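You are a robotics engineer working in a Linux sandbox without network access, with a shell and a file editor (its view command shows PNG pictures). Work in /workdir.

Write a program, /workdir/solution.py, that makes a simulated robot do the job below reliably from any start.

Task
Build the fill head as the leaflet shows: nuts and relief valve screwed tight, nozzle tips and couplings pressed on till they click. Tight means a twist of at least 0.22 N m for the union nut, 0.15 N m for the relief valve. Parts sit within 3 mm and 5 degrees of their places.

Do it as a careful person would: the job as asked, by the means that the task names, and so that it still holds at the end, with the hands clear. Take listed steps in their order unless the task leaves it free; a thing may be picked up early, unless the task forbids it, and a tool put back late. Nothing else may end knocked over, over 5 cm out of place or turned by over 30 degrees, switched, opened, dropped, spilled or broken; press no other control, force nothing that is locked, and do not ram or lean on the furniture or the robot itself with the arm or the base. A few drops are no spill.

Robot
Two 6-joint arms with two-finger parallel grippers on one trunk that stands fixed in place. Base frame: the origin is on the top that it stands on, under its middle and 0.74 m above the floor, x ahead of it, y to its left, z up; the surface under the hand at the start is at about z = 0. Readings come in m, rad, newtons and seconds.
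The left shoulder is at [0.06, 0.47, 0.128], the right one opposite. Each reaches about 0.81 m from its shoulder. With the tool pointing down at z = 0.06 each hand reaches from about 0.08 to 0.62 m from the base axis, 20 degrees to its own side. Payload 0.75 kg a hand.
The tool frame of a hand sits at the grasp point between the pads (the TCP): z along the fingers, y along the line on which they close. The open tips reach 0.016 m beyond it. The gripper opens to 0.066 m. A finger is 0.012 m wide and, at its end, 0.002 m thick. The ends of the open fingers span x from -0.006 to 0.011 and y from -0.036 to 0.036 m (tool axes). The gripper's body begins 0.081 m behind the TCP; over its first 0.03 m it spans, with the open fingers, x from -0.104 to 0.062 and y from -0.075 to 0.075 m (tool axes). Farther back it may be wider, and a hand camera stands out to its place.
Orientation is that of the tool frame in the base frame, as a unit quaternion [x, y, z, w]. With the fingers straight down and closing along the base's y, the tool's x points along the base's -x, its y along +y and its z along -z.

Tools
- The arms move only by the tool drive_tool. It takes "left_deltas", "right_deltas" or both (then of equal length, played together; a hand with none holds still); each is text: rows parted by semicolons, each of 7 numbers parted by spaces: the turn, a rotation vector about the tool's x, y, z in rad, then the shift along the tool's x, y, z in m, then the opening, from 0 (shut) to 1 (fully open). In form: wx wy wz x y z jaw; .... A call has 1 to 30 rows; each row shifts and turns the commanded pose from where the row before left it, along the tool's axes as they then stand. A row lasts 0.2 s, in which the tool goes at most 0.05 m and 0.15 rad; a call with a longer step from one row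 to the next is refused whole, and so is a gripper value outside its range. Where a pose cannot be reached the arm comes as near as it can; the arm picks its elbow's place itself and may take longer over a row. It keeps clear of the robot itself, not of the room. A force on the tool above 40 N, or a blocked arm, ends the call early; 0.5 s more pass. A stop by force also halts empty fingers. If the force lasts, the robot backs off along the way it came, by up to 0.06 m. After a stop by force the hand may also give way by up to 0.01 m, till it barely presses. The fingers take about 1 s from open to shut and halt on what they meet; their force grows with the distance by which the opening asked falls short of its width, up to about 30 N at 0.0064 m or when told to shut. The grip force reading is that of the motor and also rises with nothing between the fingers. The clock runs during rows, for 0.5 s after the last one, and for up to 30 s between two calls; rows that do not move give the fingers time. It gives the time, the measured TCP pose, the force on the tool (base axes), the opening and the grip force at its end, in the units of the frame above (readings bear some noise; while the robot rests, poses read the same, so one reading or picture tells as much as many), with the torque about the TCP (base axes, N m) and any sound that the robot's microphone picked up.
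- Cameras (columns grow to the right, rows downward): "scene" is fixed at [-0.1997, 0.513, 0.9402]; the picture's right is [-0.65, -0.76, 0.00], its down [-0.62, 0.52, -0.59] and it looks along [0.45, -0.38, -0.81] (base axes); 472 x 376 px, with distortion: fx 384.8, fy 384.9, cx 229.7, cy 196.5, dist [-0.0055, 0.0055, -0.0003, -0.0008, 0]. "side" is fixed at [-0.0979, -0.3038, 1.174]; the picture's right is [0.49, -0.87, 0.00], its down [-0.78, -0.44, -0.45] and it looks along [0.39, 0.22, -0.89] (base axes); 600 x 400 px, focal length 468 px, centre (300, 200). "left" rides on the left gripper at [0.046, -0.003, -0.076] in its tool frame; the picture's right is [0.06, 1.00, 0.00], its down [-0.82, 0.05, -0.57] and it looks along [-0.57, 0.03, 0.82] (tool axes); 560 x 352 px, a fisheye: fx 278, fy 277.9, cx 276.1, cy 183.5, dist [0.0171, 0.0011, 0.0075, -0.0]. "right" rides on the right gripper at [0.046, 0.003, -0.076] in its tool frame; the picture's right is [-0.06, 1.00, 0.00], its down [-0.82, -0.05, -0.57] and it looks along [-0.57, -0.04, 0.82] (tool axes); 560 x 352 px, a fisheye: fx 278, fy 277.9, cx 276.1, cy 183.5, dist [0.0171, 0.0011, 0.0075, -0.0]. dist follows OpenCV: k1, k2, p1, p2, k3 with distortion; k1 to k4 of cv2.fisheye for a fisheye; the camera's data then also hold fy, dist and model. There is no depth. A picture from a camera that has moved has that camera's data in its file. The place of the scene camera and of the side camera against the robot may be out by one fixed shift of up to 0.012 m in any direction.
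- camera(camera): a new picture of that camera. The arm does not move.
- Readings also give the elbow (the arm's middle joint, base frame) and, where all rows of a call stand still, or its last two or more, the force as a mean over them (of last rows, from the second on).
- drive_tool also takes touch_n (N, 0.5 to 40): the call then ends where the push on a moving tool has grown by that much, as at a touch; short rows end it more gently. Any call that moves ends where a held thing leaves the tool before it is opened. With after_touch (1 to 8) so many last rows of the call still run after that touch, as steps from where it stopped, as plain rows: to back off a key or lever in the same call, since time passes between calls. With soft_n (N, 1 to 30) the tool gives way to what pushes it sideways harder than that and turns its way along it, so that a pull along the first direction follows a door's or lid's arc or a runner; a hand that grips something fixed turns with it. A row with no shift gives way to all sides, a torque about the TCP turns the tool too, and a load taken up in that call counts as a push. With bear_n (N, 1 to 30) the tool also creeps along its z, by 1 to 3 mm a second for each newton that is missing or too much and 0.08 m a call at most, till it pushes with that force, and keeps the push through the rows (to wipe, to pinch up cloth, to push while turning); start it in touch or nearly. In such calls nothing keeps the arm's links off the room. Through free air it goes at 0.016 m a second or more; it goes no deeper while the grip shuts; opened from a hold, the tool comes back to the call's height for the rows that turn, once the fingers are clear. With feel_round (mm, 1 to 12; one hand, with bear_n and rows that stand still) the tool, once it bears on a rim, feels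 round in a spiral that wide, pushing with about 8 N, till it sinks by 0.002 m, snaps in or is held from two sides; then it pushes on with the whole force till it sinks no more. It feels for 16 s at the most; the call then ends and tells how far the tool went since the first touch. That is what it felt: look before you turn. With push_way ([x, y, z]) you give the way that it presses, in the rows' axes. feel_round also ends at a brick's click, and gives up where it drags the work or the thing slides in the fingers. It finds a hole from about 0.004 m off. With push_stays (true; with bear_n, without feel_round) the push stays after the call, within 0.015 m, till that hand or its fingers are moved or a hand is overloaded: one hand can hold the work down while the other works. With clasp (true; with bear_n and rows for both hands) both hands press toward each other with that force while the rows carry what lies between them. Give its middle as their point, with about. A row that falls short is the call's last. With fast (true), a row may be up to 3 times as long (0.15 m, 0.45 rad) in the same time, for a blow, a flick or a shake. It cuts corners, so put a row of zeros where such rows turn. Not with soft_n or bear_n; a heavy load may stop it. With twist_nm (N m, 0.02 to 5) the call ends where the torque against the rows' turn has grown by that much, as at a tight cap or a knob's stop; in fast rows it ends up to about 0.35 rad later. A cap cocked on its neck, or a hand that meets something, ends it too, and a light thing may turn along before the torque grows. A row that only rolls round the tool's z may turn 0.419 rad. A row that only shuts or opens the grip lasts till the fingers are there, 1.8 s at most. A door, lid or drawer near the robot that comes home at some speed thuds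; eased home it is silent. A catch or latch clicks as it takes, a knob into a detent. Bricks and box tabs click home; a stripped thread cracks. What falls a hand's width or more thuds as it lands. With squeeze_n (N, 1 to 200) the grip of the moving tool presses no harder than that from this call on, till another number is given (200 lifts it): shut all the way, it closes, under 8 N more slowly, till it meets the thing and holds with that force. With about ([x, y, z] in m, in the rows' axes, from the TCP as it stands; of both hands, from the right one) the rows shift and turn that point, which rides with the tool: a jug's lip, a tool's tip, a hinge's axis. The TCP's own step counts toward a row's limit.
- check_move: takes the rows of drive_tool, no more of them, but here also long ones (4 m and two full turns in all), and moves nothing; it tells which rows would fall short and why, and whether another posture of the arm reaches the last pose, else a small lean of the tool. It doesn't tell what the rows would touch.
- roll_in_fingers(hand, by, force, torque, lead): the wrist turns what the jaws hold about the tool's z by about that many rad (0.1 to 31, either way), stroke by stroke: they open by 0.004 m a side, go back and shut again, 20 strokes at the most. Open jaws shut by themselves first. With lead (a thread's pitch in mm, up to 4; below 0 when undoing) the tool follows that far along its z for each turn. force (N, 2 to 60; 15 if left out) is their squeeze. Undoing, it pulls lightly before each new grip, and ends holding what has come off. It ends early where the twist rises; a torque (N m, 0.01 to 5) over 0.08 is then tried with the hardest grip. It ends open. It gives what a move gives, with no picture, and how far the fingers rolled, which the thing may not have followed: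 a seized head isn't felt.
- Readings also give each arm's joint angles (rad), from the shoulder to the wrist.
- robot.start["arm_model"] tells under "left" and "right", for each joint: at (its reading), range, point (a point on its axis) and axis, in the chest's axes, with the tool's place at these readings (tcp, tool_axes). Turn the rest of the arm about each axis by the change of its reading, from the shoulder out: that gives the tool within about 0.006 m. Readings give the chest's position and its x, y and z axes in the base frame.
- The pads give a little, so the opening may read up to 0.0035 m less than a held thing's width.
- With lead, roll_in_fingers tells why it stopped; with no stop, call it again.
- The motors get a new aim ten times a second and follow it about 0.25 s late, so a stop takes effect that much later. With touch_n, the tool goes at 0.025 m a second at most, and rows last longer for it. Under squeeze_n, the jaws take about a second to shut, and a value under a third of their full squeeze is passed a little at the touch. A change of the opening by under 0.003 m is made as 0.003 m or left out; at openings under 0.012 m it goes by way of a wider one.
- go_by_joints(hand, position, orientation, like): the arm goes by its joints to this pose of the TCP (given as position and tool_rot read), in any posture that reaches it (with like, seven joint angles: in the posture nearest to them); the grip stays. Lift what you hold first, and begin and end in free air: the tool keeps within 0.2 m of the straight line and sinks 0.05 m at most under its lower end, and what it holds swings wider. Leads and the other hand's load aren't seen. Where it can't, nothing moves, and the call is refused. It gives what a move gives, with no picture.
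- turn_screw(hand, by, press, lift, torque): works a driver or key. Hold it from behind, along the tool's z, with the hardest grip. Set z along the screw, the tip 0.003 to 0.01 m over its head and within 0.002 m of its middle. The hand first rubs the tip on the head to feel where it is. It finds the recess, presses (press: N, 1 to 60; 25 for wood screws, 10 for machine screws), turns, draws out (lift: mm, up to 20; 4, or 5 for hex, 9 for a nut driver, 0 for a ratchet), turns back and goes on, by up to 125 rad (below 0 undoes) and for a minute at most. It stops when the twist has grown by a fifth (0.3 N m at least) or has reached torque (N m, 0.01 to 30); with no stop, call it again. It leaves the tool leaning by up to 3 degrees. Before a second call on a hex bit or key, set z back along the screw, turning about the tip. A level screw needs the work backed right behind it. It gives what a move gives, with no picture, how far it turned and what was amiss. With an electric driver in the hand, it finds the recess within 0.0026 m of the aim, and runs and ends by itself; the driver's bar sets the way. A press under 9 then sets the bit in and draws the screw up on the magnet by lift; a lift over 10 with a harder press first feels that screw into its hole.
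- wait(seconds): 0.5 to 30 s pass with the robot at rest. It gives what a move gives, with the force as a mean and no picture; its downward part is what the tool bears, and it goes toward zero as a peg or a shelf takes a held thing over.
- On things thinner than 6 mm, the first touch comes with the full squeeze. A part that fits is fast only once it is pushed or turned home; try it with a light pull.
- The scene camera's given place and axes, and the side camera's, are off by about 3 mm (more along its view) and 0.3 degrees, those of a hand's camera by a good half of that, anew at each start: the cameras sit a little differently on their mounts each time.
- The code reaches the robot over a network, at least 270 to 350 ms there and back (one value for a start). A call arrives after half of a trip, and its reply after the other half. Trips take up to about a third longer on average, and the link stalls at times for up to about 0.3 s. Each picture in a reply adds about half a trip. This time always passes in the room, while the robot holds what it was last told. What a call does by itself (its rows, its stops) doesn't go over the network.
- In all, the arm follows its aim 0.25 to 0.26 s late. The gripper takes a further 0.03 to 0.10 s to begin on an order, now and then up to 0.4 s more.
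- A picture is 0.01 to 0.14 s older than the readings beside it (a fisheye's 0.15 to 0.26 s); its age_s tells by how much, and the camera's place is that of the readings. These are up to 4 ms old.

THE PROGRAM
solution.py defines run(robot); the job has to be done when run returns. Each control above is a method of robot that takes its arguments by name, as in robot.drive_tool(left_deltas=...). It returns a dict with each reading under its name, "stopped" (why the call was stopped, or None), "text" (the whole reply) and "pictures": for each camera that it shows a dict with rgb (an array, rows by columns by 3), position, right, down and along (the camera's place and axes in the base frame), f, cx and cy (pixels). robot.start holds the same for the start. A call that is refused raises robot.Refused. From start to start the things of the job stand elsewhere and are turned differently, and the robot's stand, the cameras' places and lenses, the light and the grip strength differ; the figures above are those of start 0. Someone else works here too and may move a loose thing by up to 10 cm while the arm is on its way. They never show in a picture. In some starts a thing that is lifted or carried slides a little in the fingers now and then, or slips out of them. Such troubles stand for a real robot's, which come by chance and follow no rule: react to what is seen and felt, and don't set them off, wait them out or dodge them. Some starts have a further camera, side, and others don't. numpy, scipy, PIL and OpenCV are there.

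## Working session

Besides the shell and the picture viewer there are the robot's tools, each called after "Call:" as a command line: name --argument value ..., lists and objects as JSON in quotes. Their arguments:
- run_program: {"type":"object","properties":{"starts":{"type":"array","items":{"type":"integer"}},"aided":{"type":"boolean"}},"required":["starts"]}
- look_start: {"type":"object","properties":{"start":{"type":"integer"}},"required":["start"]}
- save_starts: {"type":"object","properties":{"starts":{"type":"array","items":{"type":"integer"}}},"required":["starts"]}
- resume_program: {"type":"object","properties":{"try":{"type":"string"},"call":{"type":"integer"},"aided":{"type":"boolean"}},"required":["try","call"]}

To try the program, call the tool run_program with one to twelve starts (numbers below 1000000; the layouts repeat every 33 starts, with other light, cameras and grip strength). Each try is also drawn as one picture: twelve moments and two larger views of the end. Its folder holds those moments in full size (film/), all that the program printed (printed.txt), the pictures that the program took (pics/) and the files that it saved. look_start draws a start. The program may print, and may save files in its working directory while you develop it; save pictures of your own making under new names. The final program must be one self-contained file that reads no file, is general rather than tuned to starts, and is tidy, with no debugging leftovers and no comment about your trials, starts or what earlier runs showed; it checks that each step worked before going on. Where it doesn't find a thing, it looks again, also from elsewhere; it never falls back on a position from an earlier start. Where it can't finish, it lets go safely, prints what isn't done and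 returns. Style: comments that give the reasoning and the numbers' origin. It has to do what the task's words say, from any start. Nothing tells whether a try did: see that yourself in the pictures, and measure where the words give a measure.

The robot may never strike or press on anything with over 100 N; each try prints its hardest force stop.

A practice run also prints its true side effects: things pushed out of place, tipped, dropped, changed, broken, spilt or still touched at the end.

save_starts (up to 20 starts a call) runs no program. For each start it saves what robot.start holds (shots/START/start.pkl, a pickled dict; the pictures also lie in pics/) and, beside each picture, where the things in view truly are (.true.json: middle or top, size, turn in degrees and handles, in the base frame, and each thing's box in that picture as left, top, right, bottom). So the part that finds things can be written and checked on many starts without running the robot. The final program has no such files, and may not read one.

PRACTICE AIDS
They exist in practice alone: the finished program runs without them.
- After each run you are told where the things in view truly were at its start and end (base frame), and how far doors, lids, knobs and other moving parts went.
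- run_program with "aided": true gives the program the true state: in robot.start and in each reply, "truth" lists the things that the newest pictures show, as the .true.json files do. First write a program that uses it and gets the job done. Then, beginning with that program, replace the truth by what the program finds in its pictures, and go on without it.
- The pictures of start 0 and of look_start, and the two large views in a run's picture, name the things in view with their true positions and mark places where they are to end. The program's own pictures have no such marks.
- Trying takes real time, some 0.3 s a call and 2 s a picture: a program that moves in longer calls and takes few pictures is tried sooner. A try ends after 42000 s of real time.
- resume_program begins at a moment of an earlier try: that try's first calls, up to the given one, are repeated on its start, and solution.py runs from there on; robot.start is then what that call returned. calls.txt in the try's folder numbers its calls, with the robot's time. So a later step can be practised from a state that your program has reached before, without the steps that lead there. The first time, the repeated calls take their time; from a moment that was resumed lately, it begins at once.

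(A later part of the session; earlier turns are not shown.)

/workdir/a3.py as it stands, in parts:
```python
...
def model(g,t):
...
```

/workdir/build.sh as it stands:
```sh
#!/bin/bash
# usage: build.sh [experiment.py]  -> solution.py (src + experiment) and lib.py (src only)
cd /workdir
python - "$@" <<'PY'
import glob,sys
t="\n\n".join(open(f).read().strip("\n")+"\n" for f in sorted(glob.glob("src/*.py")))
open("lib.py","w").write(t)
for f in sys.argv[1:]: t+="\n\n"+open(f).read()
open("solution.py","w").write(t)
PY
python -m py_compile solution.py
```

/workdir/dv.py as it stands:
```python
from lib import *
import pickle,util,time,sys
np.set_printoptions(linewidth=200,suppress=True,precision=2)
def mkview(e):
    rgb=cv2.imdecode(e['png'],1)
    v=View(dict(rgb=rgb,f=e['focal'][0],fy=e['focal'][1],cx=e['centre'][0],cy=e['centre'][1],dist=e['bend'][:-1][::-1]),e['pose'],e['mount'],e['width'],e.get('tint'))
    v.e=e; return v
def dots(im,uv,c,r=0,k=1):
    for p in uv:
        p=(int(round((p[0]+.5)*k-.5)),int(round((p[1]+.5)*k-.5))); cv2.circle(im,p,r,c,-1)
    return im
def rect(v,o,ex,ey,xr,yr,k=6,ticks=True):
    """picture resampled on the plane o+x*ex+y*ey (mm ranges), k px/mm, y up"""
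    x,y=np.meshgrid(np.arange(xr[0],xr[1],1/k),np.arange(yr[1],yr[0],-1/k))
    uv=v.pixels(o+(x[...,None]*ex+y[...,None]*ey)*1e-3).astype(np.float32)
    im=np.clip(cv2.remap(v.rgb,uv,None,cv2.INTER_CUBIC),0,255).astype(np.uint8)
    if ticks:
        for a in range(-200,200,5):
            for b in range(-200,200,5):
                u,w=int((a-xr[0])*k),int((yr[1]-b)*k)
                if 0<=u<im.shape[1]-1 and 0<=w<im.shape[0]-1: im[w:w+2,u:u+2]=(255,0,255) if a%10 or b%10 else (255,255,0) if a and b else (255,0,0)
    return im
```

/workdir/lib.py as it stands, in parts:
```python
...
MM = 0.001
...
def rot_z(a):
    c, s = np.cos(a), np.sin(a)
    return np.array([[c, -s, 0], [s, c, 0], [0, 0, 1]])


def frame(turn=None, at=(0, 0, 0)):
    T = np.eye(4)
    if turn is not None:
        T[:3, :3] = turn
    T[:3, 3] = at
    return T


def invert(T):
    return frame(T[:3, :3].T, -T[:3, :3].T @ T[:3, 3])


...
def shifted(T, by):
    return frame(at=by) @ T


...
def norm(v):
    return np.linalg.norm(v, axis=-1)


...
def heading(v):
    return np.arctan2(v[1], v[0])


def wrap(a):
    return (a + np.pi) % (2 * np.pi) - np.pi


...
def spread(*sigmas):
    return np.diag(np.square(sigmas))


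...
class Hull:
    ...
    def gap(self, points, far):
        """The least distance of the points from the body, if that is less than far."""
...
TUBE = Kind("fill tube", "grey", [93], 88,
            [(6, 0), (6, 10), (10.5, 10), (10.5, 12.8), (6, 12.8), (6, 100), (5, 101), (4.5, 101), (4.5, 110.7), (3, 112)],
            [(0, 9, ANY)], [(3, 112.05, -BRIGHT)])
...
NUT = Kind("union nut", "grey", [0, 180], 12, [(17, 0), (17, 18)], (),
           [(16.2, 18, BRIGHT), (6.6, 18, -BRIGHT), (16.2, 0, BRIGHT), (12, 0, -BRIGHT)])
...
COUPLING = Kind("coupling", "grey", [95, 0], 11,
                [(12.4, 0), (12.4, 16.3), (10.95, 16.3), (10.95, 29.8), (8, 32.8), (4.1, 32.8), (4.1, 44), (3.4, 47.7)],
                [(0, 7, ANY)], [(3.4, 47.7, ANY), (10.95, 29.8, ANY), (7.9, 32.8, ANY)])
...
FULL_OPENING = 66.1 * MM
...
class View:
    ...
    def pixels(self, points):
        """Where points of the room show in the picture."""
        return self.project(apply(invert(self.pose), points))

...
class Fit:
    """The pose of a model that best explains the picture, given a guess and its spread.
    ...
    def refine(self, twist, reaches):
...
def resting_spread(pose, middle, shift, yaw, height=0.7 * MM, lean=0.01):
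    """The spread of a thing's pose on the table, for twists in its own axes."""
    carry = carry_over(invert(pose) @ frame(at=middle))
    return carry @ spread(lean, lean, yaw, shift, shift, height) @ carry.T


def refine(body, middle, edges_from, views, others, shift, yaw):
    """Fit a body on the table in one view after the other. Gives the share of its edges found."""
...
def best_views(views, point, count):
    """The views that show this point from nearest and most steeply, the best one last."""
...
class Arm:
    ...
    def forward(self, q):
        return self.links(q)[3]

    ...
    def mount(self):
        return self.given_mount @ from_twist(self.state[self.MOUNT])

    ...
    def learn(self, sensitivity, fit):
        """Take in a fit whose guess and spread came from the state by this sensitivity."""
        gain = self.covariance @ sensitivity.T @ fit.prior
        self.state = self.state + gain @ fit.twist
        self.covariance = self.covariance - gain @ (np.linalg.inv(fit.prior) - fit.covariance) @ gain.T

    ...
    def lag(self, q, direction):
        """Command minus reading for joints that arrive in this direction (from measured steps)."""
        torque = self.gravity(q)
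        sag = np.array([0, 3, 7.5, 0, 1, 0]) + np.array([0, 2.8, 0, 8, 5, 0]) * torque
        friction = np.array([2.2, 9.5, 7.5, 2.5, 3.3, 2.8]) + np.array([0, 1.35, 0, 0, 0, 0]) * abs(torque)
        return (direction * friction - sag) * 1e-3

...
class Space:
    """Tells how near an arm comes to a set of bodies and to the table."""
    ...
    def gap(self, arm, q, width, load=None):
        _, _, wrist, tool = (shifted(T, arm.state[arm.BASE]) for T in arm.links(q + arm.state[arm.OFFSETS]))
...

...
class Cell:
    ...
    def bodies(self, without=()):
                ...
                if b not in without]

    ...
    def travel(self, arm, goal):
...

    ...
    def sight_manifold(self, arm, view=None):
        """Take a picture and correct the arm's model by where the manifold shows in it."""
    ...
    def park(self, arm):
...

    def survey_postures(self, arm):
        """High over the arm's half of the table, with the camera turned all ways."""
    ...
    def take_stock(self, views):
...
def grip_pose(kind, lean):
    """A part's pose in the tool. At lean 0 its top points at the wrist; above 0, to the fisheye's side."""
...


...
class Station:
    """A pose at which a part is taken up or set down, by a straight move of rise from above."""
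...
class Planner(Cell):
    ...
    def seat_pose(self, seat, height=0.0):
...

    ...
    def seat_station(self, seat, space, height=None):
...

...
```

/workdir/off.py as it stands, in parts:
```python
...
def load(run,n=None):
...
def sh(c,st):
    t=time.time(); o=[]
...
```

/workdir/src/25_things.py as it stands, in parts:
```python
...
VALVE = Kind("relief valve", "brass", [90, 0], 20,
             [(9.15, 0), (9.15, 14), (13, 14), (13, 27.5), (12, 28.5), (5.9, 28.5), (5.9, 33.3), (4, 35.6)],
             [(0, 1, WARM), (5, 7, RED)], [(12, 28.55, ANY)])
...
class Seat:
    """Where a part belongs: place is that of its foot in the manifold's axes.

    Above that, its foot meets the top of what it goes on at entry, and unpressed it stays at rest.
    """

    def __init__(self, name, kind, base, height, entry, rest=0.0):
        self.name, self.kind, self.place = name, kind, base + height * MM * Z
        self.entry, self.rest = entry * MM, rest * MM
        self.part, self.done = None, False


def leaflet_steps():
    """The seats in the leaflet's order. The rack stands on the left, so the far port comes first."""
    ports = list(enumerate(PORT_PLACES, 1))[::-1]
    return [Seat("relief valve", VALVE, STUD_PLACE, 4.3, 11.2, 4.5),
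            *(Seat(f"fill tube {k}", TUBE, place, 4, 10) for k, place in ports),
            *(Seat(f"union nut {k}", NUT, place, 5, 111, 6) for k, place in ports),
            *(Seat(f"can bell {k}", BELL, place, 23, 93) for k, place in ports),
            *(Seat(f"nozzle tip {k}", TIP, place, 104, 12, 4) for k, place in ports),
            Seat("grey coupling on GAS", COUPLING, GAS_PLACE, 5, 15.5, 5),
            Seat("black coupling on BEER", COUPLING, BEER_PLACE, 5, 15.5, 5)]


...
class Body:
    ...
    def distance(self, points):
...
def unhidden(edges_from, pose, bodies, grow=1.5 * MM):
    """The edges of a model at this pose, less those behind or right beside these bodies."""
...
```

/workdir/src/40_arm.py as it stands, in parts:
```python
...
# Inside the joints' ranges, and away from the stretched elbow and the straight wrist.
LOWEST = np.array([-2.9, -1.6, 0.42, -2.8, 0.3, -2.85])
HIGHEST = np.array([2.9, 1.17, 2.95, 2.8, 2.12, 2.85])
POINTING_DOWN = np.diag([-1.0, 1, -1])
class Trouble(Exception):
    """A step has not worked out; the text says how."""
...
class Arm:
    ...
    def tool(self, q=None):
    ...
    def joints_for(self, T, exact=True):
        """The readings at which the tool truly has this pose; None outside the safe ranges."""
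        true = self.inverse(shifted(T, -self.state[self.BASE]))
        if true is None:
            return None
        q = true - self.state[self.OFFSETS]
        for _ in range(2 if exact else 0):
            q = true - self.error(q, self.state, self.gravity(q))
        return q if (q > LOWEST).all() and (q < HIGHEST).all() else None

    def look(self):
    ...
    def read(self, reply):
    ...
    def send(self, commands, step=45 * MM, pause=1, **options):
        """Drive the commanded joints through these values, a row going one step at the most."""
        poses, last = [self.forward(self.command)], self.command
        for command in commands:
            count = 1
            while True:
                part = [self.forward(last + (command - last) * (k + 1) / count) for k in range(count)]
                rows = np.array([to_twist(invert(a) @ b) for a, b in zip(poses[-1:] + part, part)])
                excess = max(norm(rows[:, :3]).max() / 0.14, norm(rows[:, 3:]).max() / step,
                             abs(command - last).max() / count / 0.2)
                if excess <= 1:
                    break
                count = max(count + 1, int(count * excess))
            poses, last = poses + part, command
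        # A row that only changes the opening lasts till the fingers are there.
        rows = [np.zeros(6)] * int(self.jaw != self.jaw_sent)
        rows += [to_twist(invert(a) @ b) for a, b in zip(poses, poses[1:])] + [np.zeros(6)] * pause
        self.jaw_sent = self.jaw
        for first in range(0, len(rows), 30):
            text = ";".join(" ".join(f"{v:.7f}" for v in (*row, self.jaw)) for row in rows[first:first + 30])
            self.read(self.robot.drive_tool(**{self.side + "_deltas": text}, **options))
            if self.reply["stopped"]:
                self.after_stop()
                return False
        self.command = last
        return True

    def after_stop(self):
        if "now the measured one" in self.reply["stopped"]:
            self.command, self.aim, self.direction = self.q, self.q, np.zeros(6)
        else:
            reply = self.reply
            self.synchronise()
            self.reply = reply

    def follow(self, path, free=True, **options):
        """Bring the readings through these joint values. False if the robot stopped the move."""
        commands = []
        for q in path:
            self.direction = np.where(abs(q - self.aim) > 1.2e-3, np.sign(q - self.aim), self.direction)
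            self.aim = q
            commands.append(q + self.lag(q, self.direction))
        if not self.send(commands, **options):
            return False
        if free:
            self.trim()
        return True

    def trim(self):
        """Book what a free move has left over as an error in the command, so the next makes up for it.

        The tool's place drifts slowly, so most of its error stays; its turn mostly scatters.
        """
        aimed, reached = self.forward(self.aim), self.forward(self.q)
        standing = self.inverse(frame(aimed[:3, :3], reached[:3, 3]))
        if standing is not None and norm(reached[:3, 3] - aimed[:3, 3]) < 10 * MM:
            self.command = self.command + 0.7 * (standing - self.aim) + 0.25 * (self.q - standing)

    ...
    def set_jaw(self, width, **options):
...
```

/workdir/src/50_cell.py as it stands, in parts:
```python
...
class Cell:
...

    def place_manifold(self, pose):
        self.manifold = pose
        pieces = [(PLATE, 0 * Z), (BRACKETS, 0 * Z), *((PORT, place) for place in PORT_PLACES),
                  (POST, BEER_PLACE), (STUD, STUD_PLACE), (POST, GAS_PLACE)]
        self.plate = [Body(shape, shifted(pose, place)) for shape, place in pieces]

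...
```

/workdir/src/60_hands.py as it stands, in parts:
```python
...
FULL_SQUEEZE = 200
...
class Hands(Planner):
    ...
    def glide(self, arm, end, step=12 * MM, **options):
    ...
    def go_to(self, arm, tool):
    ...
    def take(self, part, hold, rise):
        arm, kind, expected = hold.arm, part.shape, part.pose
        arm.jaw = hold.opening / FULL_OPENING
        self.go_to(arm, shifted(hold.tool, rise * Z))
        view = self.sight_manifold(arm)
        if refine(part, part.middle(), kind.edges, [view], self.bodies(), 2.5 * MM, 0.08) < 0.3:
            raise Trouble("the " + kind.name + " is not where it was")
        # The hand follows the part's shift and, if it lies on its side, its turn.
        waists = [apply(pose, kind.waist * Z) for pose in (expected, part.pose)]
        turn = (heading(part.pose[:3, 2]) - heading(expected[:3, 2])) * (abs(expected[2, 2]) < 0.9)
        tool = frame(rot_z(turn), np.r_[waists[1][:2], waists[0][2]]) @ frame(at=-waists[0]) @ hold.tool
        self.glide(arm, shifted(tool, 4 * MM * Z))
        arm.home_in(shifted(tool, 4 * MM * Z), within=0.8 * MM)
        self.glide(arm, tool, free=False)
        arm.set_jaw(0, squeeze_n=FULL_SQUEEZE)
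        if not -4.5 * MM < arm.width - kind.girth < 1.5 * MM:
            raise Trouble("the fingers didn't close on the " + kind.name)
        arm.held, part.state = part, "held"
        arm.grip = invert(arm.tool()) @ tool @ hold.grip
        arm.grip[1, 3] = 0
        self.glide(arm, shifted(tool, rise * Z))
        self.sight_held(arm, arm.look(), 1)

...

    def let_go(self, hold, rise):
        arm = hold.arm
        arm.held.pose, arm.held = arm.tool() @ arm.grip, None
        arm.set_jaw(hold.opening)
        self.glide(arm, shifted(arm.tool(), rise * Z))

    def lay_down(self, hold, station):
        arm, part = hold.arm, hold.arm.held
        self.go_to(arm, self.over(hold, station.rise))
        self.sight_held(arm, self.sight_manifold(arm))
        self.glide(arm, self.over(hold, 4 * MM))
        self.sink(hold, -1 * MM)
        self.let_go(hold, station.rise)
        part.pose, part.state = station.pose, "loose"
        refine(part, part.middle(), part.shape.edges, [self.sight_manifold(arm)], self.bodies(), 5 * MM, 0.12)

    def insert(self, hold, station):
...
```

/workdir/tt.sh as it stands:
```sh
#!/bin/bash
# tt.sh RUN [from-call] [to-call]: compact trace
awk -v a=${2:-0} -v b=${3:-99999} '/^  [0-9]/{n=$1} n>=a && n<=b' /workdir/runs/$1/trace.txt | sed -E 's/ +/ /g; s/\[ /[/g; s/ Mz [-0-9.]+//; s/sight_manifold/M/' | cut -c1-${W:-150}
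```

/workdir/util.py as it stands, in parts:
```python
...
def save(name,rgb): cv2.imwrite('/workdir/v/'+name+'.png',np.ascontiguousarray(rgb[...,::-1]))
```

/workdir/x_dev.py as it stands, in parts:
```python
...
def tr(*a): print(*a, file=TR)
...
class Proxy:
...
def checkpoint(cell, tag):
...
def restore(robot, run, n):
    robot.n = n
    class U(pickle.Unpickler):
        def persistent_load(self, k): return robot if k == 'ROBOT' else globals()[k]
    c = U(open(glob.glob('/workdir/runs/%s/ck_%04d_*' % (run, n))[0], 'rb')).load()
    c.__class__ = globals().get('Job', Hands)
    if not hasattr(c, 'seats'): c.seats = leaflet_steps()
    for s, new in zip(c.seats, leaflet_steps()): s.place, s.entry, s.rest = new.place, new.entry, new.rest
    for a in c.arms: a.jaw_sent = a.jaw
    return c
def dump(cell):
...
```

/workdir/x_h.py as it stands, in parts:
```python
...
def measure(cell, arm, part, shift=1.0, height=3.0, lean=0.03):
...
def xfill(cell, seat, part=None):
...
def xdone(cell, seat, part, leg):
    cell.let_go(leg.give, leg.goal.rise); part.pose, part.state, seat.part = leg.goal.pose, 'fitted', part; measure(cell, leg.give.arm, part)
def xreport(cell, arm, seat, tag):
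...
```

```bash
cd /workdir; python - <<'E'
p='src/40_arm.py'; t=open(p).read()
t=t.replace('''        """The readings at which the tool truly has this pose; None outside the safe ranges."""
''','''        """The readings at which the tool truly has this pose; None outside the safe ranges.

        Plans are made without exact, and keep some of the range for later corrections.
        """
''')
t=t.replace('''        return q if (q > LOWEST).all() and (q < HIGHEST).all() else None
''','''        return q if np.minimum(q - LOWEST, HIGHEST - q).min() > (0 if exact else 0.05) else None
''')
t=t.replace('''LOWEST = np.array([-2.9, -1.6, 0.42, -2.8, 0.3, -2.85])
HIGHEST = np.array([2.9, 1.17, 2.95, 2.8, 2.12, 2.85])''','''LOWEST = np.array([-2.95, -1.65, 0.37, -2.85, 0.25, -2.9])
HIGHEST = np.array([2.95, 1.21, 3.0, 2.85, 2.17, 2.9])''')
open(p,'w').write(t)
p='src/25_things.py'; t=open(p).read()
t=t.replace('''    Above that, its foot meets the top of what it goes on at entry, and unpressed it stays at rest.
    """

    def __init__(self, name, kind, base, height, entry, rest=0.0):
        self.name, self.kind, self.place = name, kind, base + height * MM * Z
        self.entry, self.rest = entry * MM, rest * MM
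''','''    Above that, its foot meets the top of what it goes on at entry, and till it is screwed or
    pressed home it stays at rest. twist (N m) is what makes a screwed part tight.
    """

    def __init__(self, name, kind, base, height, entry, rest=0.0, twist=0.0):
        self.name, self.kind, self.place = name, kind, base + height * MM * Z
        self.entry, self.rest, self.twist = entry * MM, rest * MM, twist
''')
t=t.replace("STUD_PLACE, 4.3, 11.2, 4.5)","STUD_PLACE, 4.3, 11.2, 4.5, 0.15)").replace("5, 111, 6)","5, 111, 6, 0.22)").replace("TUBE, place, 4, 10)","TUBE, place, 3.5, 10.5)")
open(p,'w').write(t)
E
cat > src/65_fitting.py <<'E'
# --------------------------------------------------------------------------
# Screwing and pressing.
# --------------------------------------------------------------------------

# Spins about a seat: a stroke goes from first to last, and at entry the hand comes and goes.
Swing = namedtuple("Swing", "arm grip first last entry opening")


class Fitter(Hands):
    def turned(self, seat, grip, spin, height):
        """The tool's pose with this grip on a seat's part, at this spin and this height over the seat."""
        return self.seat_pose(seat, height) @ frame(rot_z(spin)) @ invert(grip)

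    def swing(self, seat):
        """The longest clockwise stroke that a hand can make round a seat.

        The palm would meet a tube's top, so a nut is gripped aslant, and the next tubes end the stroke.
        """
        kind, space, swings = seat.kind, Space(self.bodies([seat.part])), []
        opening, spins = kind.girth + 8 * MM, np.radians(np.arange(0, 720, 3))
        for arm, lean in product(self.arms, [0] if kind is VALVE else np.radians([-52, -45, -37, -30, 45, 52])):
            grip = grip_pose(kind, lean)
            grip[0, 3] *= bool(lean)        # straight over a part, the roll joint alone turns it

            def clear(spin, height):
                q = arm.joints_for(self.turned(seat, grip, spin, height), False)
                return q is not None and space.gap(arm, q, opening) > 3.5 * MM

            free = np.tile([clear(spin, 0) and clear(spin, seat.rest) for spin in spins[:len(spins) // 2]], 2)
            labels, count = label(free)
            for run in (spins[labels == k + 1] for k in range(count)):
                inside_out = sorted(run, key=lambda spin: abs(spin - run.mean()))
                entry = next((spin for spin in inside_out
                              if all(clear(spin, h) for h in np.linspace(0, seat.entry + 10 * MM, 5))), None)
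                if entry is not None:
                    swings.append(Swing(arm, grip, run[-1], run[0], entry, opening))
        if not swings:
            raise Trouble("no hand can turn the " + seat.name)
        return max(swings, key=lambda swing: swing.first - swing.last)

    def stroke(self, seat, swing, end, height, shut, row=0.13, **options):
        """Swing the hand round the seat to this spin, gripping or open, by this angle a row. Gives the angle."""
        arm, middle = swing.arm, (swing.first + swing.last) / 2

        def spin():
            return middle + wrap(heading((arm.tool(arm.aim) @ swing.grip)[:3, 0]) - middle)

        start = spin()
        path = [arm.joints_for(self.turned(seat, swing.grip, each, height))
                for each in np.linspace(start, end, 2 + int(abs(end - start) / row))[1:]]
        arm.jaw = 0 if shut else swing.opening / FULL_OPENING
        arm.follow([q for q in path if q is not None], free=not shut, squeeze_n=FULL_SQUEEZE, **options)
        return start - spin()

    def screw(self, seat):
        """Turn the part stroke by stroke until it is down on its seat and resists with its twist and more."""
        swing = self.swing(seat)
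        arm, height = swing.arm, seat.rest
        above = self.turned(seat, swing.grip, swing.entry, seat.entry + 10 * MM)
        arm.jaw = swing.opening / FULL_OPENING
        self.go_to(arm, above)
        for level in (height + 15 * MM, height):
            self.sight_manifold(arm)
            self.glide(arm, self.turned(seat, swing.grip, swing.entry, level))
        turned, seen_at, stops = 0, -np.inf, 0
        try:
            # Both threads take three turns and a bit; five leave room for slipping.
            while stops < 2:
                self.stroke(seat, swing, swing.first, height, False)
                if turned - seen_at > 2 or stops:
                    height, seen_at = np.clip(self.gauge(arm, seat), 0, seat.rest), turned
                if turned > 5 * 2 * np.pi:
                    raise Trouble("the " + seat.name + " doesn't get tight")
                # After a stop at speed the hand swings back and may loosen the part, so the last stroke creeps.
                turned += self.stroke(seat, swing, swing.last, height - 1 * MM, True, 0.025 if stops else 0.13,
                                      twist_nm=seat.twist + 0.12)
                stops = stops + 1 if "torque" in (arm.reply["stopped"] or "") else 0
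        finally:
            self.stroke(seat, swing, swing.entry, height, False)
            height = self.gauge(arm, seat)
            self.glide(arm, above)
        if height > 1.5 * MM:
            raise Trouble("the " + seat.name + " is stuck above its seat")
E
python - <<'E'
p='/workdir/src/60_hands.py'; t=open(p).read()
t=t.replace('''    def let_go(self, hold, rise):
''','''    def gauge(self, arm, seat):
        """How high a part stands over its seat, by a picture from close by."""
        part, view = seat.part, self.sight_manifold(arm)
        pose = self.seat_pose(seat, (part.pose - self.seat_pose(seat))[2, 3])
        near = [b for b in self.bodies([part, *self.plate]) if b.distance(part.middle()[None])[0] < 0.12]
        fit = Fit(view, invert(view.pose) @ pose, spread(0.02, 0.02, 0.01, 0.7 * MM, 0.7 * MM, 3 * MM),
                  unhidden(part.shape.edges, pose, near))
        if fit.share < 0.4:
            raise Trouble("the " + seat.name + " isn't seen on its seat")
        part.pose = view.pose @ fit.pose
        return (part.pose - self.seat_pose(seat))[2, 3]

    def let_go(self, hold, rise):
''')
open(p,'w').write(t)
p='/workdir/x_dev.py'; t=open(p).read()
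t=t.replace("globals().get('Job', Hands)","globals().get('Job', Fitter)").replace("s.place, s.entry, s.rest = new.place, new.entry, new.rest","s.place, s.entry, s.rest, s.twist = new.place, new.entry, new.rest, new.twist")
t+='''
_gauge = Hands.gauge
def _logged_gauge(self, arm, seat, *a):
    h = _gauge(self, arm, seat, *a); p = seat.part.pose
    tr('GAUGE', seat.name, (p - self.seat_pose(seat))[:3, 3] * 1e3, 'ax', np.degrees(p[:2, 2])); return h
Hands.gauge = _logged_gauge
'''
open(p,'w').write(t)
p='/workdir/x_h.py'; t=open(p).read()
t=t.replace("    cell.let_go(leg.give, leg.goal.rise); part.pose, part.state, seat.part = leg.goal.pose, 'fitted', part; measure(cell, leg.give.arm, part)",
"""    arm = leg.give.arm; part.pose, part.state, seat.part, arm.held = arm.tool() @ arm.grip, 'fitted', part, None
    arm.set_jaw(leg.give.opening)
    try: cell.gauge(arm, seat)
    except Trouble as e: tr('TROUBLE', e)
    cell.glide(arm, shifted(arm.tool(), leg.goal.rise * Z))""")
open(p,'w').write(t)
E
cat > x_e.py <<'E'
def run(robot):
    robot = Proxy(robot); cell = restore(robot, '028_start0', 653); L, R = cell.arms; M = cell.manifold; P = cell.parts; S = cell.seats
    try:
        cell.screw(S[6]); checkpoint(cell, 'tight')
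        seat = S[8]; part, leg = xfill(cell, seat); xdone(cell, seat, part, leg); cell.screw(seat); checkpoint(cell, 'nuts')
        for seat in S[9:13]:
            part, leg = xfill(cell, seat); xdone(cell, seat, part, leg); checkpoint(cell, 'bell')
        seat = S[13]; part, leg = xfill(cell, seat); checkpoint(cell, 'tipheld'); xdone(cell, seat, part, leg); checkpoint(cell, 'tip')
    except Exception: traceback.print_exc()
    finally: dump(cell)
E
./build.sh x_dev.py x_h.py x_e.py
```

```text
(no output)
```

Call:
resume_program --try "028_start0" --call 653

```text
start 0: the program ran to its end; ended at 1705 s after 137 calls; force stops 0; side effects: fh tube is still touched; picture: runs/031_start0/film.png
truly, at the start (base frame, m): fill tube middle [0.319, 0.345, 0.066], turned -92.0 degrees; can bell middle [0.364, -0.358, 0.015], turned 137.0 degrees; fill tube middle [0.318, 0.3, 0.066], turned -92.0 degrees; can bell middle [0.578, -0.431, 0.015], turned -54.0 degrees; fill tube middle [0.316, 0.256, 0.066], turned -92.0 degrees; can bell middle [0.346, -0.628, 0.015], turned -25.0 degrees; fill tube middle [0.314, 0.211, 0.066], turned -92.0 degrees; can bell middle [0.146, -0.215, 0.015], turned 42.0 degrees; union nut middle [0.078, 0.276, 0.009], turned -59.0 degrees; nozzle tip middle [0.31, -0.492, 0.009], turned -25.0 degrees; union nut middle [0.428, 0.018, 0.009], turned -163.0 degrees; nozzle tip middle [0.421, -0.251, 0.009], turned -155.0 degrees; union nut middle [0.587, 0.28, 0.009], turned 36.0 degrees; nozzle tip middle [0.25, -0.299, 0.009], turned -113.0 degrees; union nut middle [0.459, 0.182, 0.009], turned -136.0 degrees; nozzle tip middle [0.476, -0.373, 0.009], turned -123.0 degrees
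truly, at the end (base frame, m): fill tube middle [0.333, 0.023, 0.102], turned -121.0 degrees; can bell middle [0.364, -0.358, 0.015], turned 137.0 degrees; fill tube middle [0.332, -0.045, 0.102], turned -79.0 degrees; can bell middle [0.578, -0.431, 0.015], turned -54.0 degrees; fill tube middle [0.332, -0.115, 0.102], turned 117.0 degrees; can bell middle [0.346, -0.628, 0.015], turned -25.0 degrees; fill tube middle [0.332, -0.185, 0.102], turned 117.0 degrees; can bell middle [0.146, -0.215, 0.015], turned 42.0 degrees; union nut middle [0.332, -0.115, 0.057], turned -3.0 degrees; nozzle tip middle [0.31, -0.492, 0.009], turned -25.0 degrees; union nut middle [0.332, -0.185, 0.057], turned 131.0 degrees; nozzle tip middle [0.421, -0.251, 0.009], turned -155.0 degrees; union nut middle [0.589, 0.306, 0.009], turned 38.0 degrees; nozzle tip middle [0.25, -0.299, 0.009], turned -113.0 degrees; union nut middle [0.332, -0.045, 0.057], turned -10.0 degrees; nozzle tip middle [0.476, -0.373, 0.009], turned -123.0 degrees
Traceback (most recent call last):
  File "solution.py", line 1744, in run
    seat = S[8]; part, leg = xfill(cell, seat); xdone(cell, seat, part, leg); cell.screw(seat); checkpoint(cell, 'nuts')
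                             ~~~~~^^^^^^^^^^^^
  File "solution.py", line 1722, in xfill
    cell.insert(leg.give, leg.goal); tr('height %.1f' % (1e3 * cell.height(leg.give)))
    ~~~~~~~~~~~^^^^^^^^^^^^^^^^^^^^
  File "solution.py", line 1540, in insert
    raise Trouble("the " + seat.name + " doesn't go on")
<run_path>.Trouble: the union nut 1 doesn't go on
```

```bash
cd /workdir; grep -E "GAUGE|TROUBLE|stopped|heard|LEG|height|check|SLID" runs/031_start0/trace.txt | sed -E 's/ +/ /g' | cut -c1-190
```

```text
GAUGE union nut 3 [-0.4 1. 6.2] ax [-0.4 -0.1]
GAUGE union nut 3 [-0.3 1.1 5.4] ax [-0.5 0. ]
GAUGE union nut 3 [-0.4 1.2 4.5] ax [-0.6 -0. ]
GAUGE union nut 3 [-0.2 1.3 3.8] ax [-0.6 0. ]
GAUGE union nut 3 [-0.2 1.2 3. ] ax [-0.4 -0.1]
GAUGE union nut 3 [-0.5 1.2 2.2] ax [-0.4 0. ]
GAUGE union nut 3 [-0.5 1.5 1.4] ax [-0.5 -0. ]
GAUGE union nut 3 [-0.5 1.3 0.6] ax [-0.4 0. ]
 712 1576s r [ 332 -116 70] off [0. 0. 0.] w32.7 g30 F [-10 -4 -4] Mz -0.43 stopped in row 10 (right hand): the torque grew by the amount asked; the commanded pose is now the measured one
GAUGE union nut 3 [-0.4 1.4 0.1] ax [-0.5 -0. ]
 715 1583s r [ 337 -114 80] off [0. 0. 0.] w31.9 g30 F [-7 -6 -2] Mz -0.19 stopped in row 9 (right hand): the torque grew by the amount asked; the commanded pose is now the measured one
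GAUGE union nut 3 [-0.4 0.9 0.1] ax [-0.3 0.1]
=== checkpoint 718 tight
LEG union nut 1 1 left -25 1.0 1.1 q [-1.02, 0.39, 1.62, 0.01, 0.72, 0.01]
 727 1612s l [586 278 61] off [0. 0. 0.] w0.0 g23 F [ 3 -1 1] Mz -0.04 stopped in row 7 (left hand): the held thing left the tool; the commanded pose is now the measured one
 v15 held n1 q0.06/0.36 SLID
 v16 held n1 q0.09/0.29 SLID
 v17 held n1 q0.07/0.40 SLID
 v18 held n1 q0.08/0.50 SLID
 v20 held n1 q0.10/0.32 SLID
 v21 held n1 q0.09/0.28 SLID
 v22 held n1 q0.09/0.32 SLID
```

```bash
cd /workdir; ./tt.sh 031_start0 708 732; python sv.py 031_start0 "range(13,17)" "(80,480,0,352,1)"
```

```text
 708 1566s r [336 -115 71] off [0.4 0.3 0.5] w42.2 g0 F [-13 -12 0] 
 v9 M n63 sh1.00 q0.95 d [-0.1 -0. 0.2] ax [0. -0. -0.]
 v9 gauge n39 sh0.93 q0.87 d [-0.5 1.3 -0.8] ax [-0.4 0. -0. ]
GAUGE union nut 3 [-0.5 1.3 0.6] ax [-0.4 0. ]
 710 1570s r [334 -117 70] off [-2. 2.2 1.1] w33.1 g30 F [9 9 -1] 
 711 1573s r [335 -116 70] off [-0.6 -0.3 -0.5] w42.2 g0 F [-13 -11 0] 
 712 1576s r [332 -116 70] off [0. 0. 0.] w32.7 g30 F [-10 -4 -4] stopped in row 10 (right hand): the torque grew by the amount asked; the commanded p
 713 1579s r [338 -114 80] off [2.1 2.1 9.4] w42.6 g0 F [-12 -13 -1] 
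 v10 M n71 sh1.00 q0.95 d [0.3 0.1 -0.2] ax [-0.1 -0. -0. ]
 v10 gauge n45 sh0.92 q0.87 d [-0.4 1.4 -0.5] ax [-0.5 -0. -0. ]
GAUGE union nut 3 [-0.4 1.4 0.1] ax [-0.5 -0. ]
 715 1583s r [337 -114 80] off [0. 0. 0.] w31.9 g30 F [-7 -6 -2] stopped in row 9 (right hand): the torque grew by the amount asked; the commanded pos
 716 1585s r [338 -116 80] off [1.7 1.8 10. ] w42.2 g0 F [12 9 -1] 
 v11 M n76 sh0.97 q0.89 d [-0.1 -0.5 0.1] ax [0.2 0.1 -0. ]
 v11 gauge n42 sh0.86 q0.84 d [-0.4 0.9 -0. ] ax [-0.3 0.1 -0. ]
GAUGE union nut 3 [-0.4 0.9 0.1] ax [-0.3 0.1]
 718 1590s r [336 -119 201] off [0. -1.3 10.6] w42.2 g0 F [-2 0 -4] 
=== checkpoint 718 tight
LEG union nut 1 1 left -25 1.0 1.1 q [-1.02, 0.39, 1.62, 0.01, 0.72, 0.01]
 719 1597s r [302 -603 271] off [2.2 -3.2 1.1] w42.2 g0 F [6 -3 5] 
 720 1601s l [587 278 65] off [1.1 0.3 1.8] w44.1 g0 F [-11 4 0] 
 v12 M n0 sh0.00 q0.00 d [0. 0. 0.] ax [0. 0. 0.]
 v12 refine n61 sh0.91 q0.88 d [0.1 1.1 0.5] ax [0.2 -0.1 0. ]
 722 1603s l [588 278 28] off [1.6 -0.8 0.9] w44.1 g0 F [3 -1 4] 
 723 1605s l [587 280 28] off [0.6 1.5 1. ] w44.1 g0 F [3 0 4] 
 724 1607s l [586 279 26] off [-0.6 0. -0.6] w44.1 g0 F [-3 2 2] 
 725 1608s l [585 279 23] off [-1. 0.2 -0.3] w44.1 g0 F [0 0 3] 
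 726 1609s l [586 278 22] off [-0.4 -0.6 -0.8] w33.1 g30 F [-2 1 3] 
 727 1612s l [586 278 61] off [0. 0. 0.] w0.0 g23 F [3 -1 1] stopped in row 7 (left hand): the held thing left the tool; the commanded pose is now the
 v13 held n1 q0.11/0.10 
 729 1617s l [330 23 204] off [-1.6 -0.9 7.7] w0.0 g23 F [7 -12 4] 
 730 1618s l [332 24 189] off [0.6 0.1 3.4] w0.0 g24 F [0 0 4] 
 v14 M n54 sh1.00 q0.99 d [-0.2 0.3 -0.6] ax [0. -0.1 -0. ]
 v14 held n1 q0.07/0.12 
 732 1621s l [332 24 188] off [0.7 0.4 1.9] w0.0 g24 F [1 -1 5] 
```

View /workdir/v/m.png

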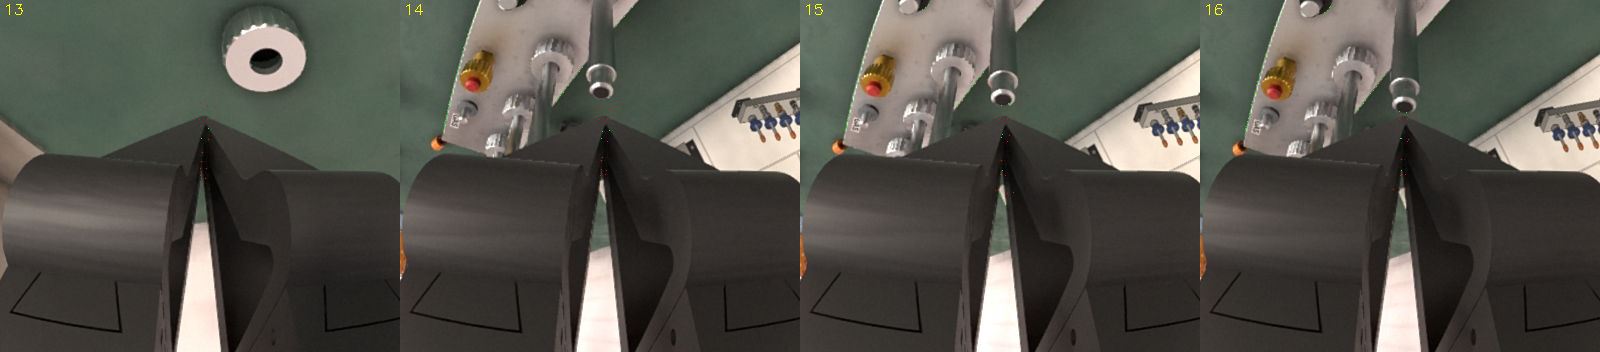

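```bash
cd /workdir; grep -A2 "stopped" runs/029_start0/trace.txt | grep -v ">>" | head -0; python - <<'E'
from dv import *
for run in ('029_start0','031_start0'):
    M=pickle.load(open('runs/%s/log.pkl'%run,'rb'))['moves']
    from off import load
    c=load('026_start0',382)
    for a,b,d in zip(M,M[1:],M[2:]):
        if not a['ok'] and b['ok']:
            arm=c.arms[a['side']=='right']
            e=(arm.forward(b['q'])-arm.forward(b['aim']))[:3,3]*1e3
            sag=(arm.forward(a['q']+arm.lag(a['q'],np.zeros(6)))-arm.forward(a['q']))[:3,3]*1e3
            print(run,a['n'],'err after',e,'sag',sag,'dq',(b['q']-b['aim'])*1e3, 'lag',arm.lag(a['q'],np.zeros(6))*1e3)
E
grep -h "stopped" runs/0*/trace.txt | sed -E 's/.*(stopped in.*)/\1/; s/[0-9]+/N/g' | sort | uniq -c
```

```text
029_start0 450 err after [2.06 1.61 8.01] sag [ 2.36  2.28 10.11] dq [  1.22  -9.77 -16.12  -2.35  13.38 -14.34] lag [  0.   -21.35  -7.5    2.36   0.75   0.  ]
029_start0 454 err after [2.16 2.31 7.51] sag [ 2.39  2.27 10.12] dq [  5.73  -6.9  -20.58  -9.09  14.6   -8.29] lag [  0.   -21.27  -7.5    2.42   0.71   0.  ]
029_start0 463 err after [1.39 1.84 7.11] sag [ 2.45  2.36 10.06] dq [  6.4  -12.57 -11.14 -10.02   6.45 -19.69] lag [  0.   -21.34  -7.5    2.34   0.77   0.  ]
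029_start0 467 err after [3.19 2.04 7.31] sag [ 2.48  2.37 10.  ] dq [  0.48 -12.   -12.78  -2.91   3.15 -21.09] lag [  0.   -21.18  -7.5    2.42   0.73   0.  ]
029_start0 479 err after [2.59 2.09 7.81] sag [ 2.3   2.2  10.55] dq [  2.42  -8.11 -19.6   -3.71  13.17 -26.68] lag [  0.   -22.67  -7.5    2.27   1.23   0.  ]
029_start0 483 err after [2.19 1.49 7.21] sag [ 2.43  2.24 10.35] dq [  1.21 -13.56  -9.54  -2.99   3.48  -9.31] lag [  0.   -22.17  -7.5    2.63   1.11   0.  ]
029_start0 492 err after [2.77 1.23 7.61] sag [ 2.39  2.25 10.27] dq [  1.46 -12.26 -13.68  -6.32   7.56 -26.61] lag [  0.   -22.15  -7.5    2.56   1.14   0.  ]
029_start0 495 err after [2.47 2.43 7.41] sag [ 2.41  2.23 10.22] dq [  4.85  -9.03 -18.51  -7.22  10.03  -7.72] lag [  0.   -21.91  -7.5    2.7    1.06   0.  ]
029_start0 506 err after [2.33 1.63 8.58] sag [ 2.31  2.06 10.57] dq [  0.98 -13.24 -14.63  -1.2    9.29  -9.38] lag [  0.   -22.99  -7.5    2.86   1.45   0.  ]
029_start0 509 err after [2.23 1.93 8.58] sag [ 2.32  2.04 10.62] dq [  3.73  -9.   -21.37  -4.75  16.15  -4.6 ] lag [  0.   -22.89  -7.5    2.92   1.38   0.  ]
029_start0 519 err after [1.   1.78 7.67] sag [ 2.43  2.16 10.49] dq [  5.73 -14.59 -10.35  -6.91   6.93 -16.89] lag [  0.   -22.95  -7.5    2.82   1.47   0.  ]
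031_start0 712 err after [2.12 2.05 9.41] sag [ 2.15  2.35 12.49] dq [  2.05 -10.2  -22.39  -3.47  10.18  -5.74] lag [  0.   -23.99  -7.5    3.9    0.87   0.  ]
031_start0 715 err after [ 1.71  1.78 10.09] sag [ 1.49  1.88 13.47] dq [ -0.09 -14.38 -13.37   3.64   8.76  -3.46] lag [  0.   -26.25  -7.5    2.63   1.35   0.  ]
031_start0 727 err after [-1.47 -1.01  7.85] sag [ 4.   -1.41 16.71] dq [-12.73 -14.01   0.14  27.65  -5.58 -17.58] lag [  0.   -24.45  -7.5   -0.31  -2.92   0.  ]
      1 ROLL {'by': N.N, 'force': N, 'torque': N.N, 'lead': N} N N.N [N.N -N.N  N.N] qN N.N w N.N [N.N N.N N.N] [N.N, -N.N, N.N] it turns too hard, or the strokes slip, at about N.N N m | fingers rolled: N.N strokes: N stopped: it turns too hard, or the strokes slip, at about N.N N m
      1 stopped in row N (left hand): the held thing left the tool; the commanded pose is now the measured one
      1 stopped in row N (right hand): the held thing left the tool; the commanded pose is now the measured one
     24 stopped in row N (right hand): the torque grew by the amount asked; the commanded pose is now the measured one
```

```bash
cd /workdir; python - <<'E'
p='src/40_arm.py'; t=open(p).read()
a=t.index("    def after_stop(self):"); b=t.index("    def follow(self")
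t=t[:a]+t[b:]
t=t.replace('''            if self.reply["stopped"]:
                self.after_stop()
                return False
        self.command = last
        return True
''','''            if self.reply["stopped"]:
                # A stop puts the command where the tool is, but keeps most of what held the arm up.
                self.command = self.q + 0.75 * self.lag(self.q, np.zeros(6))
                self.aim, self.direction = self.q, np.zeros(6)
                self.check_load()
                return False
        self.command = last
        self.check_load()
        return True

    def check_load(self):
        if self.held and self.width < 3 * MM:
            part, self.held = self.held, None
            part.pose, part.state = self.tool() @ self.grip, "lost"
            raise Trouble("the " + part.shape.name + " has slipped out of the fingers")
''')
t=t.replace("norm(reached[:3, 3] - aimed[:3, 3]) < 10 * MM","norm(reached[:3, 3] - aimed[:3, 3]) < 16 * MM")
open(p,'w').write(t)
p='x_h.py'; t=open(p).read()
t+='''
def xfill2(cell, seat):
    for k in range(4):
        try: return xfill(cell, seat)
        except Trouble as e:
            tr('TROUBLE', e)
            for a in cell.arms:
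                if a.held: raise
                a.jaw = 1
            cell.parts = [p for p in cell.parts if p.state == 'fitted']; n = len(cell.parts); cell.floor = 0
            views = []
            for arm in cell.arms:
                for q in cell.survey_postures(arm):
                    cell.travel(arm, q); views.append(cell.sight_manifold(arm))
                cell.park(arm)
            P = cell.parts; cell.parts = []; cell.plate += P; cell.take_stock(views); cell.plate = cell.plate[:9]
            cell.parts = P + [p for p in cell.parts if p.shape is not TUBE]
            for p in cell.parts[n:]: tr('  found', p.shape.name, p.middle() * 1e3)
'''
open(p,'w').write(t)
E
cat > x_e.py <<'E'
def run(robot):
    robot = Proxy(robot); cell = restore(robot, '031_start0', 718); L, R = cell.arms; M = cell.manifold; P = cell.parts; S = cell.seats
    try:
        seat = S[8]; part, leg = xfill2(cell, seat); xdone(cell, seat, part, leg); cell.screw(seat); checkpoint(cell, 'nuts')
        for seat in S[9:13]:
            part, leg = xfill2(cell, seat); xdone(cell, seat, part, leg); checkpoint(cell, 'bell')
        seat = S[13]; part, leg = xfill2(cell, seat); checkpoint(cell, 'tipheld'); xdone(cell, seat, part, leg); checkpoint(cell, 'tip')
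    except Exception: traceback.print_exc()
    finally: dump(cell)
E
./build.sh x_dev.py x_h.py x_e.py
```

```text
(no output)
```

Call:
resume_program --try "031_start0" --call 718

```text
start 0: the program ran to its end; ended at 1780 s after 87 calls; force stops 0; side effects: none; picture: runs/032_start0/film.png
truly, at the start (base frame, m): fill tube middle [0.319, 0.345, 0.066], turned -92.0 degrees; can bell middle [0.364, -0.358, 0.015], turned 137.0 degrees; fill tube middle [0.318, 0.3, 0.066], turned -92.0 degrees; can bell middle [0.578, -0.431, 0.015], turned -54.0 degrees; fill tube middle [0.316, 0.256, 0.066], turned -92.0 degrees; can bell middle [0.346, -0.628, 0.015], turned -25.0 degrees; fill tube middle [0.314, 0.211, 0.066], turned -92.0 degrees; can bell middle [0.146, -0.215, 0.015], turned 42.0 degrees; union nut middle [0.078, 0.276, 0.009], turned -59.0 degrees; nozzle tip middle [0.31, -0.492, 0.009], turned -25.0 degrees; union nut middle [0.428, 0.018, 0.009], turned -163.0 degrees; nozzle tip middle [0.421, -0.251, 0.009], turned -155.0 degrees; union nut middle [0.587, 0.28, 0.009], turned 36.0 degrees; nozzle tip middle [0.25, -0.299, 0.009], turned -113.0 degrees; union nut middle [0.459, 0.182, 0.009], turned -136.0 degrees; nozzle tip middle [0.476, -0.373, 0.009], turned -123.0 degrees
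truly, at the end (base frame, m): fill tube middle [0.332, 0.025, 0.102], turned -121.0 degrees; can bell middle [0.364, -0.358, 0.015], turned 137.0 degrees; fill tube middle [0.332, -0.045, 0.102], turned -79.0 degrees; can bell middle [0.578, -0.431, 0.015], turned -54.0 degrees; fill tube middle [0.332, -0.115, 0.102], turned 117.0 degrees; can bell middle [0.346, -0.628, 0.015], turned -25.0 degrees; fill tube middle [0.332, -0.185, 0.102], turned 117.0 degrees; can bell middle [0.146, -0.215, 0.015], turned 42.0 degrees; union nut middle [0.332, -0.115, 0.057], turned -3.0 degrees; nozzle tip middle [0.31, -0.492, 0.009], turned -25.0 degrees; union nut middle [0.332, -0.185, 0.057], turned 131.0 degrees; nozzle tip middle [0.421, -0.251, 0.009], turned -155.0 degrees; union nut middle [0.598, 0.322, 0.009], turned -75.0 degrees; nozzle tip middle [0.25, -0.299, 0.009], turned -113.0 degrees; union nut middle [0.332, -0.045, 0.057], turned -10.0 degrees; nozzle tip middle [0.476, -0.373, 0.009], turned -123.0 degrees
Traceback (most recent call last):
  File "solution.py", line 1763, in run
    seat = S[8]; part, leg = xfill2(cell, seat); xdone(cell, seat, part, leg); cell.screw(seat); checkpoint(cell, 'nuts')
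                             ~~~~~~^^^^^^^^^^^^
  File "solution.py", line 1743, in xfill2
    try: return xfill(cell, seat)
                ~~~~~^^^^^^^^^^^^
  File "solution.py", line 1720, in xfill
    part, way = next((p, w) for p in cand if (w := cell.way(p, seat))); leg = way[0]
                ~~~~^^^^^^^^^^^^^^^^^^^^^^^^^^^^^^^^^^^^^^^^^^^^^^^^^^
StopIteration
```

```bash
cd /workdir; grep -E "GAUGE|TROUBLE|stopped|heard|LEG|height|check|SLID|found" runs/032_start0/trace.txt | sed -E 's/ +/ /g' | cut -c1-190
```

```text
LEG union nut 1 1 left -25 1.0 1.1 q [-1.02, 0.39, 1.62, 0.01, 0.72, 0.01]
TROUBLE the union nut has slipped out of the fingers
 found can bell [ 146. -218. 14.1]
 found coupling [ 155.1 -377. 11. ]
 found nozzle tip [ 249.3 -301.2 8.9]
 found nozzle tip [ 309.5 -495.2 9. ]
 found can bell [ 344.9 -631.2 14.3]
 found can bell [ 362.8 -360.4 14.3]
 found coupling [ 422.6 -167.9 11.3]
 found nozzle tip [ 420.1 -253.4 9.2]
 found nozzle tip [ 475.3 -374.6 9.2]
 found can bell [ 576.5 -433.4 14.1]
 found union nut [596.7 319.3 9.3]
```

```bash
cd /workdir; cat > t10.py <<'E'
from off import *
for run in ('031_start0','026_start0','028_start0','025_start0'):
  L=pickle.load(open('runs/%s/log.pkl'%run,'rb'))['log']
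  for i,e in enumerate(L):
    for w,S,g,p in e['fits']:
        if w=='refine':
            v=mkview(e); P=v.pose@g
            kind=NUT if abs(P[2,3])<0.002 and P[2,2]>0.9 else None
            if kind:
                f=Fit(v,g,spread(.01,.01,.01,.003,.003,.005),kind.edges); print(run,i,(v.pose@f.pose)[:3,3]*1e3,np.sqrt(np.diag(f.covariance))[3:]*1e3,'q%.2f'%f.quality)
c=load('031_start0',718); c.__class__=Fitter
nut=[p for p in c.parts if p.shape is NUT and p.state=='loose'][0]; nut.pose=frame(at=(.5967,.3193,0))
print([b.pose[:3,3] for b in c.leaflet], np.degrees(heading(c.leaflet[0].pose[:3,0])))
sp=Space(c.bodies([nut])); st=Station(c.arms,sp,NUT,nut.pose,0.04); sh(c,st); sh(c,c.seat_station(c.seats[8],sp))
E
python t10.py
```

```text
031_start0 12 [587.38 278.05   1.07] [0.3  0.17 0.32] q0.88
028_start0 1 [460.03 179.18   0.85] [0.25 0.34 0.31] q0.86
028_start0 21 [ 76.12 272.01   4.53] [0.21 0.49 0.28] q0.40
[array([ 0.52, -0.07,  0.  ]), array([ 0.52, -0.07,  0.  ])] -0.9045946462126756
    l: -52(2.0,az-90) -45(1.9,az-90) -37(1.6,az-45) -25(1.0,az-15) -12(0.6,az-15) 0(0.2,az-15) 12(0.8,az-120) 25(1.3,az-105) 37(1.7,az-90) r:  0.3s
    l: -62(2.0,az-150) -52(1.8,az-150) -45(1.7,az-150) -37(1.4,az-75) -25(1.1,az-60) 37(2.5,az-150) 45(1.6,az-150) 52(1.7,az-150) r: -62(3.4,az15) -52(1.8,az0) -45(1.6,az0) -37(1.4,az0) -25(1.4,az-15) 37(2.5,az0) 45(1.6,az0) 52(1.9,az15) 1.4s
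```

```bash
cd /workdir; cat > t10.py <<'E'
from off import *
L=pickle.load(open('runs/032_start0/log.pkl','rb'))['log']
V=[mkview(e) for e in L]; p=np.array([.5967,.3193,.012])
ims=[]
for v in best_views(V[1:],p,4):
    u=v.pixels(p).astype(int); im=v.rgb[max(u[1]-35,0):u[1]+35,max(u[0]-35,0):u[0]+35].astype(np.uint8); ims.append(cv2.resize(im,(350,350),interpolation=cv2.INTER_CUBIC))
util.save('m',np.hstack(ims))
E
python t10.py
```

```text
(no output)
```

View /workdir/v/m.png

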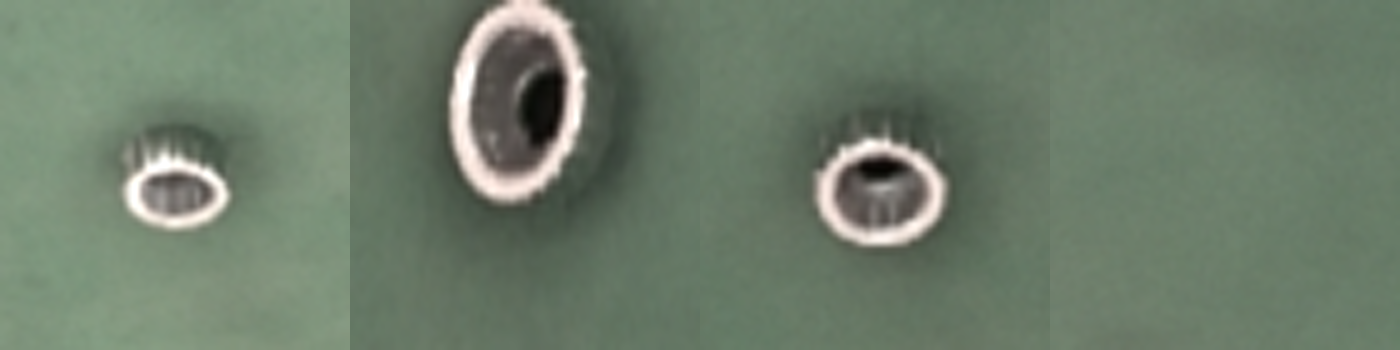

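```bash
cd /workdir; python - <<'E'
p='src/50_cell.py'; t=open(p).read()
t=t.replace('''    def place_manifold(self, pose):
''','''    def sight_loose(self, arm, part, shift):
        """Find a part near where it is thought to rest. Its known height also corrects the arm's model."""
        view, middle = self.sight_manifold(arm), part.middle()
        sensitivity = arm.sensitivity(part.pose)
        covariance = sensitivity @ arm.covariance @ sensitivity.T + resting_spread(part.pose, middle, shift, 0.1, 0.5 * MM)
        near = [body for body in self.bodies([part]) if body.distance(middle[None])[0] < 0.12]
        fit = Fit(view, invert(view.pose) @ part.pose, covariance, unhidden(part.shape.edges, part.pose, near))
        if fit.matched < 10 or fit.quality < 0.33:
            raise Trouble("the " + part.shape.name + " is not where it was")
        arm.learn(sensitivity, fit)
        part.pose = arm.tool() @ arm.mount() @ fit.pose

    def place_manifold(self, pose):
''')
open(p,'w').write(t)
p='src/60_hands.py'; t=open(p).read()
t=t.replace('''        view = self.sight_manifold(arm)
        if refine(part, part.middle(), kind.edges, [view], self.bodies(), 2.5 * MM, 0.08) < 0.3:
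            raise Trouble("the " + kind.name + " is not where it was")
''','''        self.sight_loose(arm, part, 2.5 * MM)
''')
t=t.replace('''        refine(part, part.middle(), part.shape.edges, [self.sight_manifold(arm)], self.bodies(), 5 * MM, 0.12)
''','''        self.sight_loose(arm, part, 4 * MM)
''')
open(p,'w').write(t)
E
cat > x_e.py <<'E'
def run(robot):
    robot = Proxy(robot); cell = restore(robot, '031_start0', 718); L, R = cell.arms; M = cell.manifold; P = cell.parts; S = cell.seats
    try:
        for seat in S[9:11]:
            part, leg = xfill2(cell, seat); xdone(cell, seat, part, leg); checkpoint(cell, 'bell')
        for seat in S[13:15]:
            part, leg = xfill2(cell, seat); checkpoint(cell, 'tipheld'); xdone(cell, seat, part, leg); checkpoint(cell, 'tip')
        for seat, pick in ((S[17], max), (S[18], min)):
            part, leg = xfill(cell, seat, pick([p for p in cell.parts if p.shape is COUPLING and p.state == 'loose'], key=lambda p: p.shade)); xdone(cell, seat, part, leg); checkpoint(cell, 'coupling')
    except Exception: traceback.print_exc()
    finally: dump(cell)
E
./build.sh x_dev.py x_h.py x_e.py
```

```text
(no output)
```

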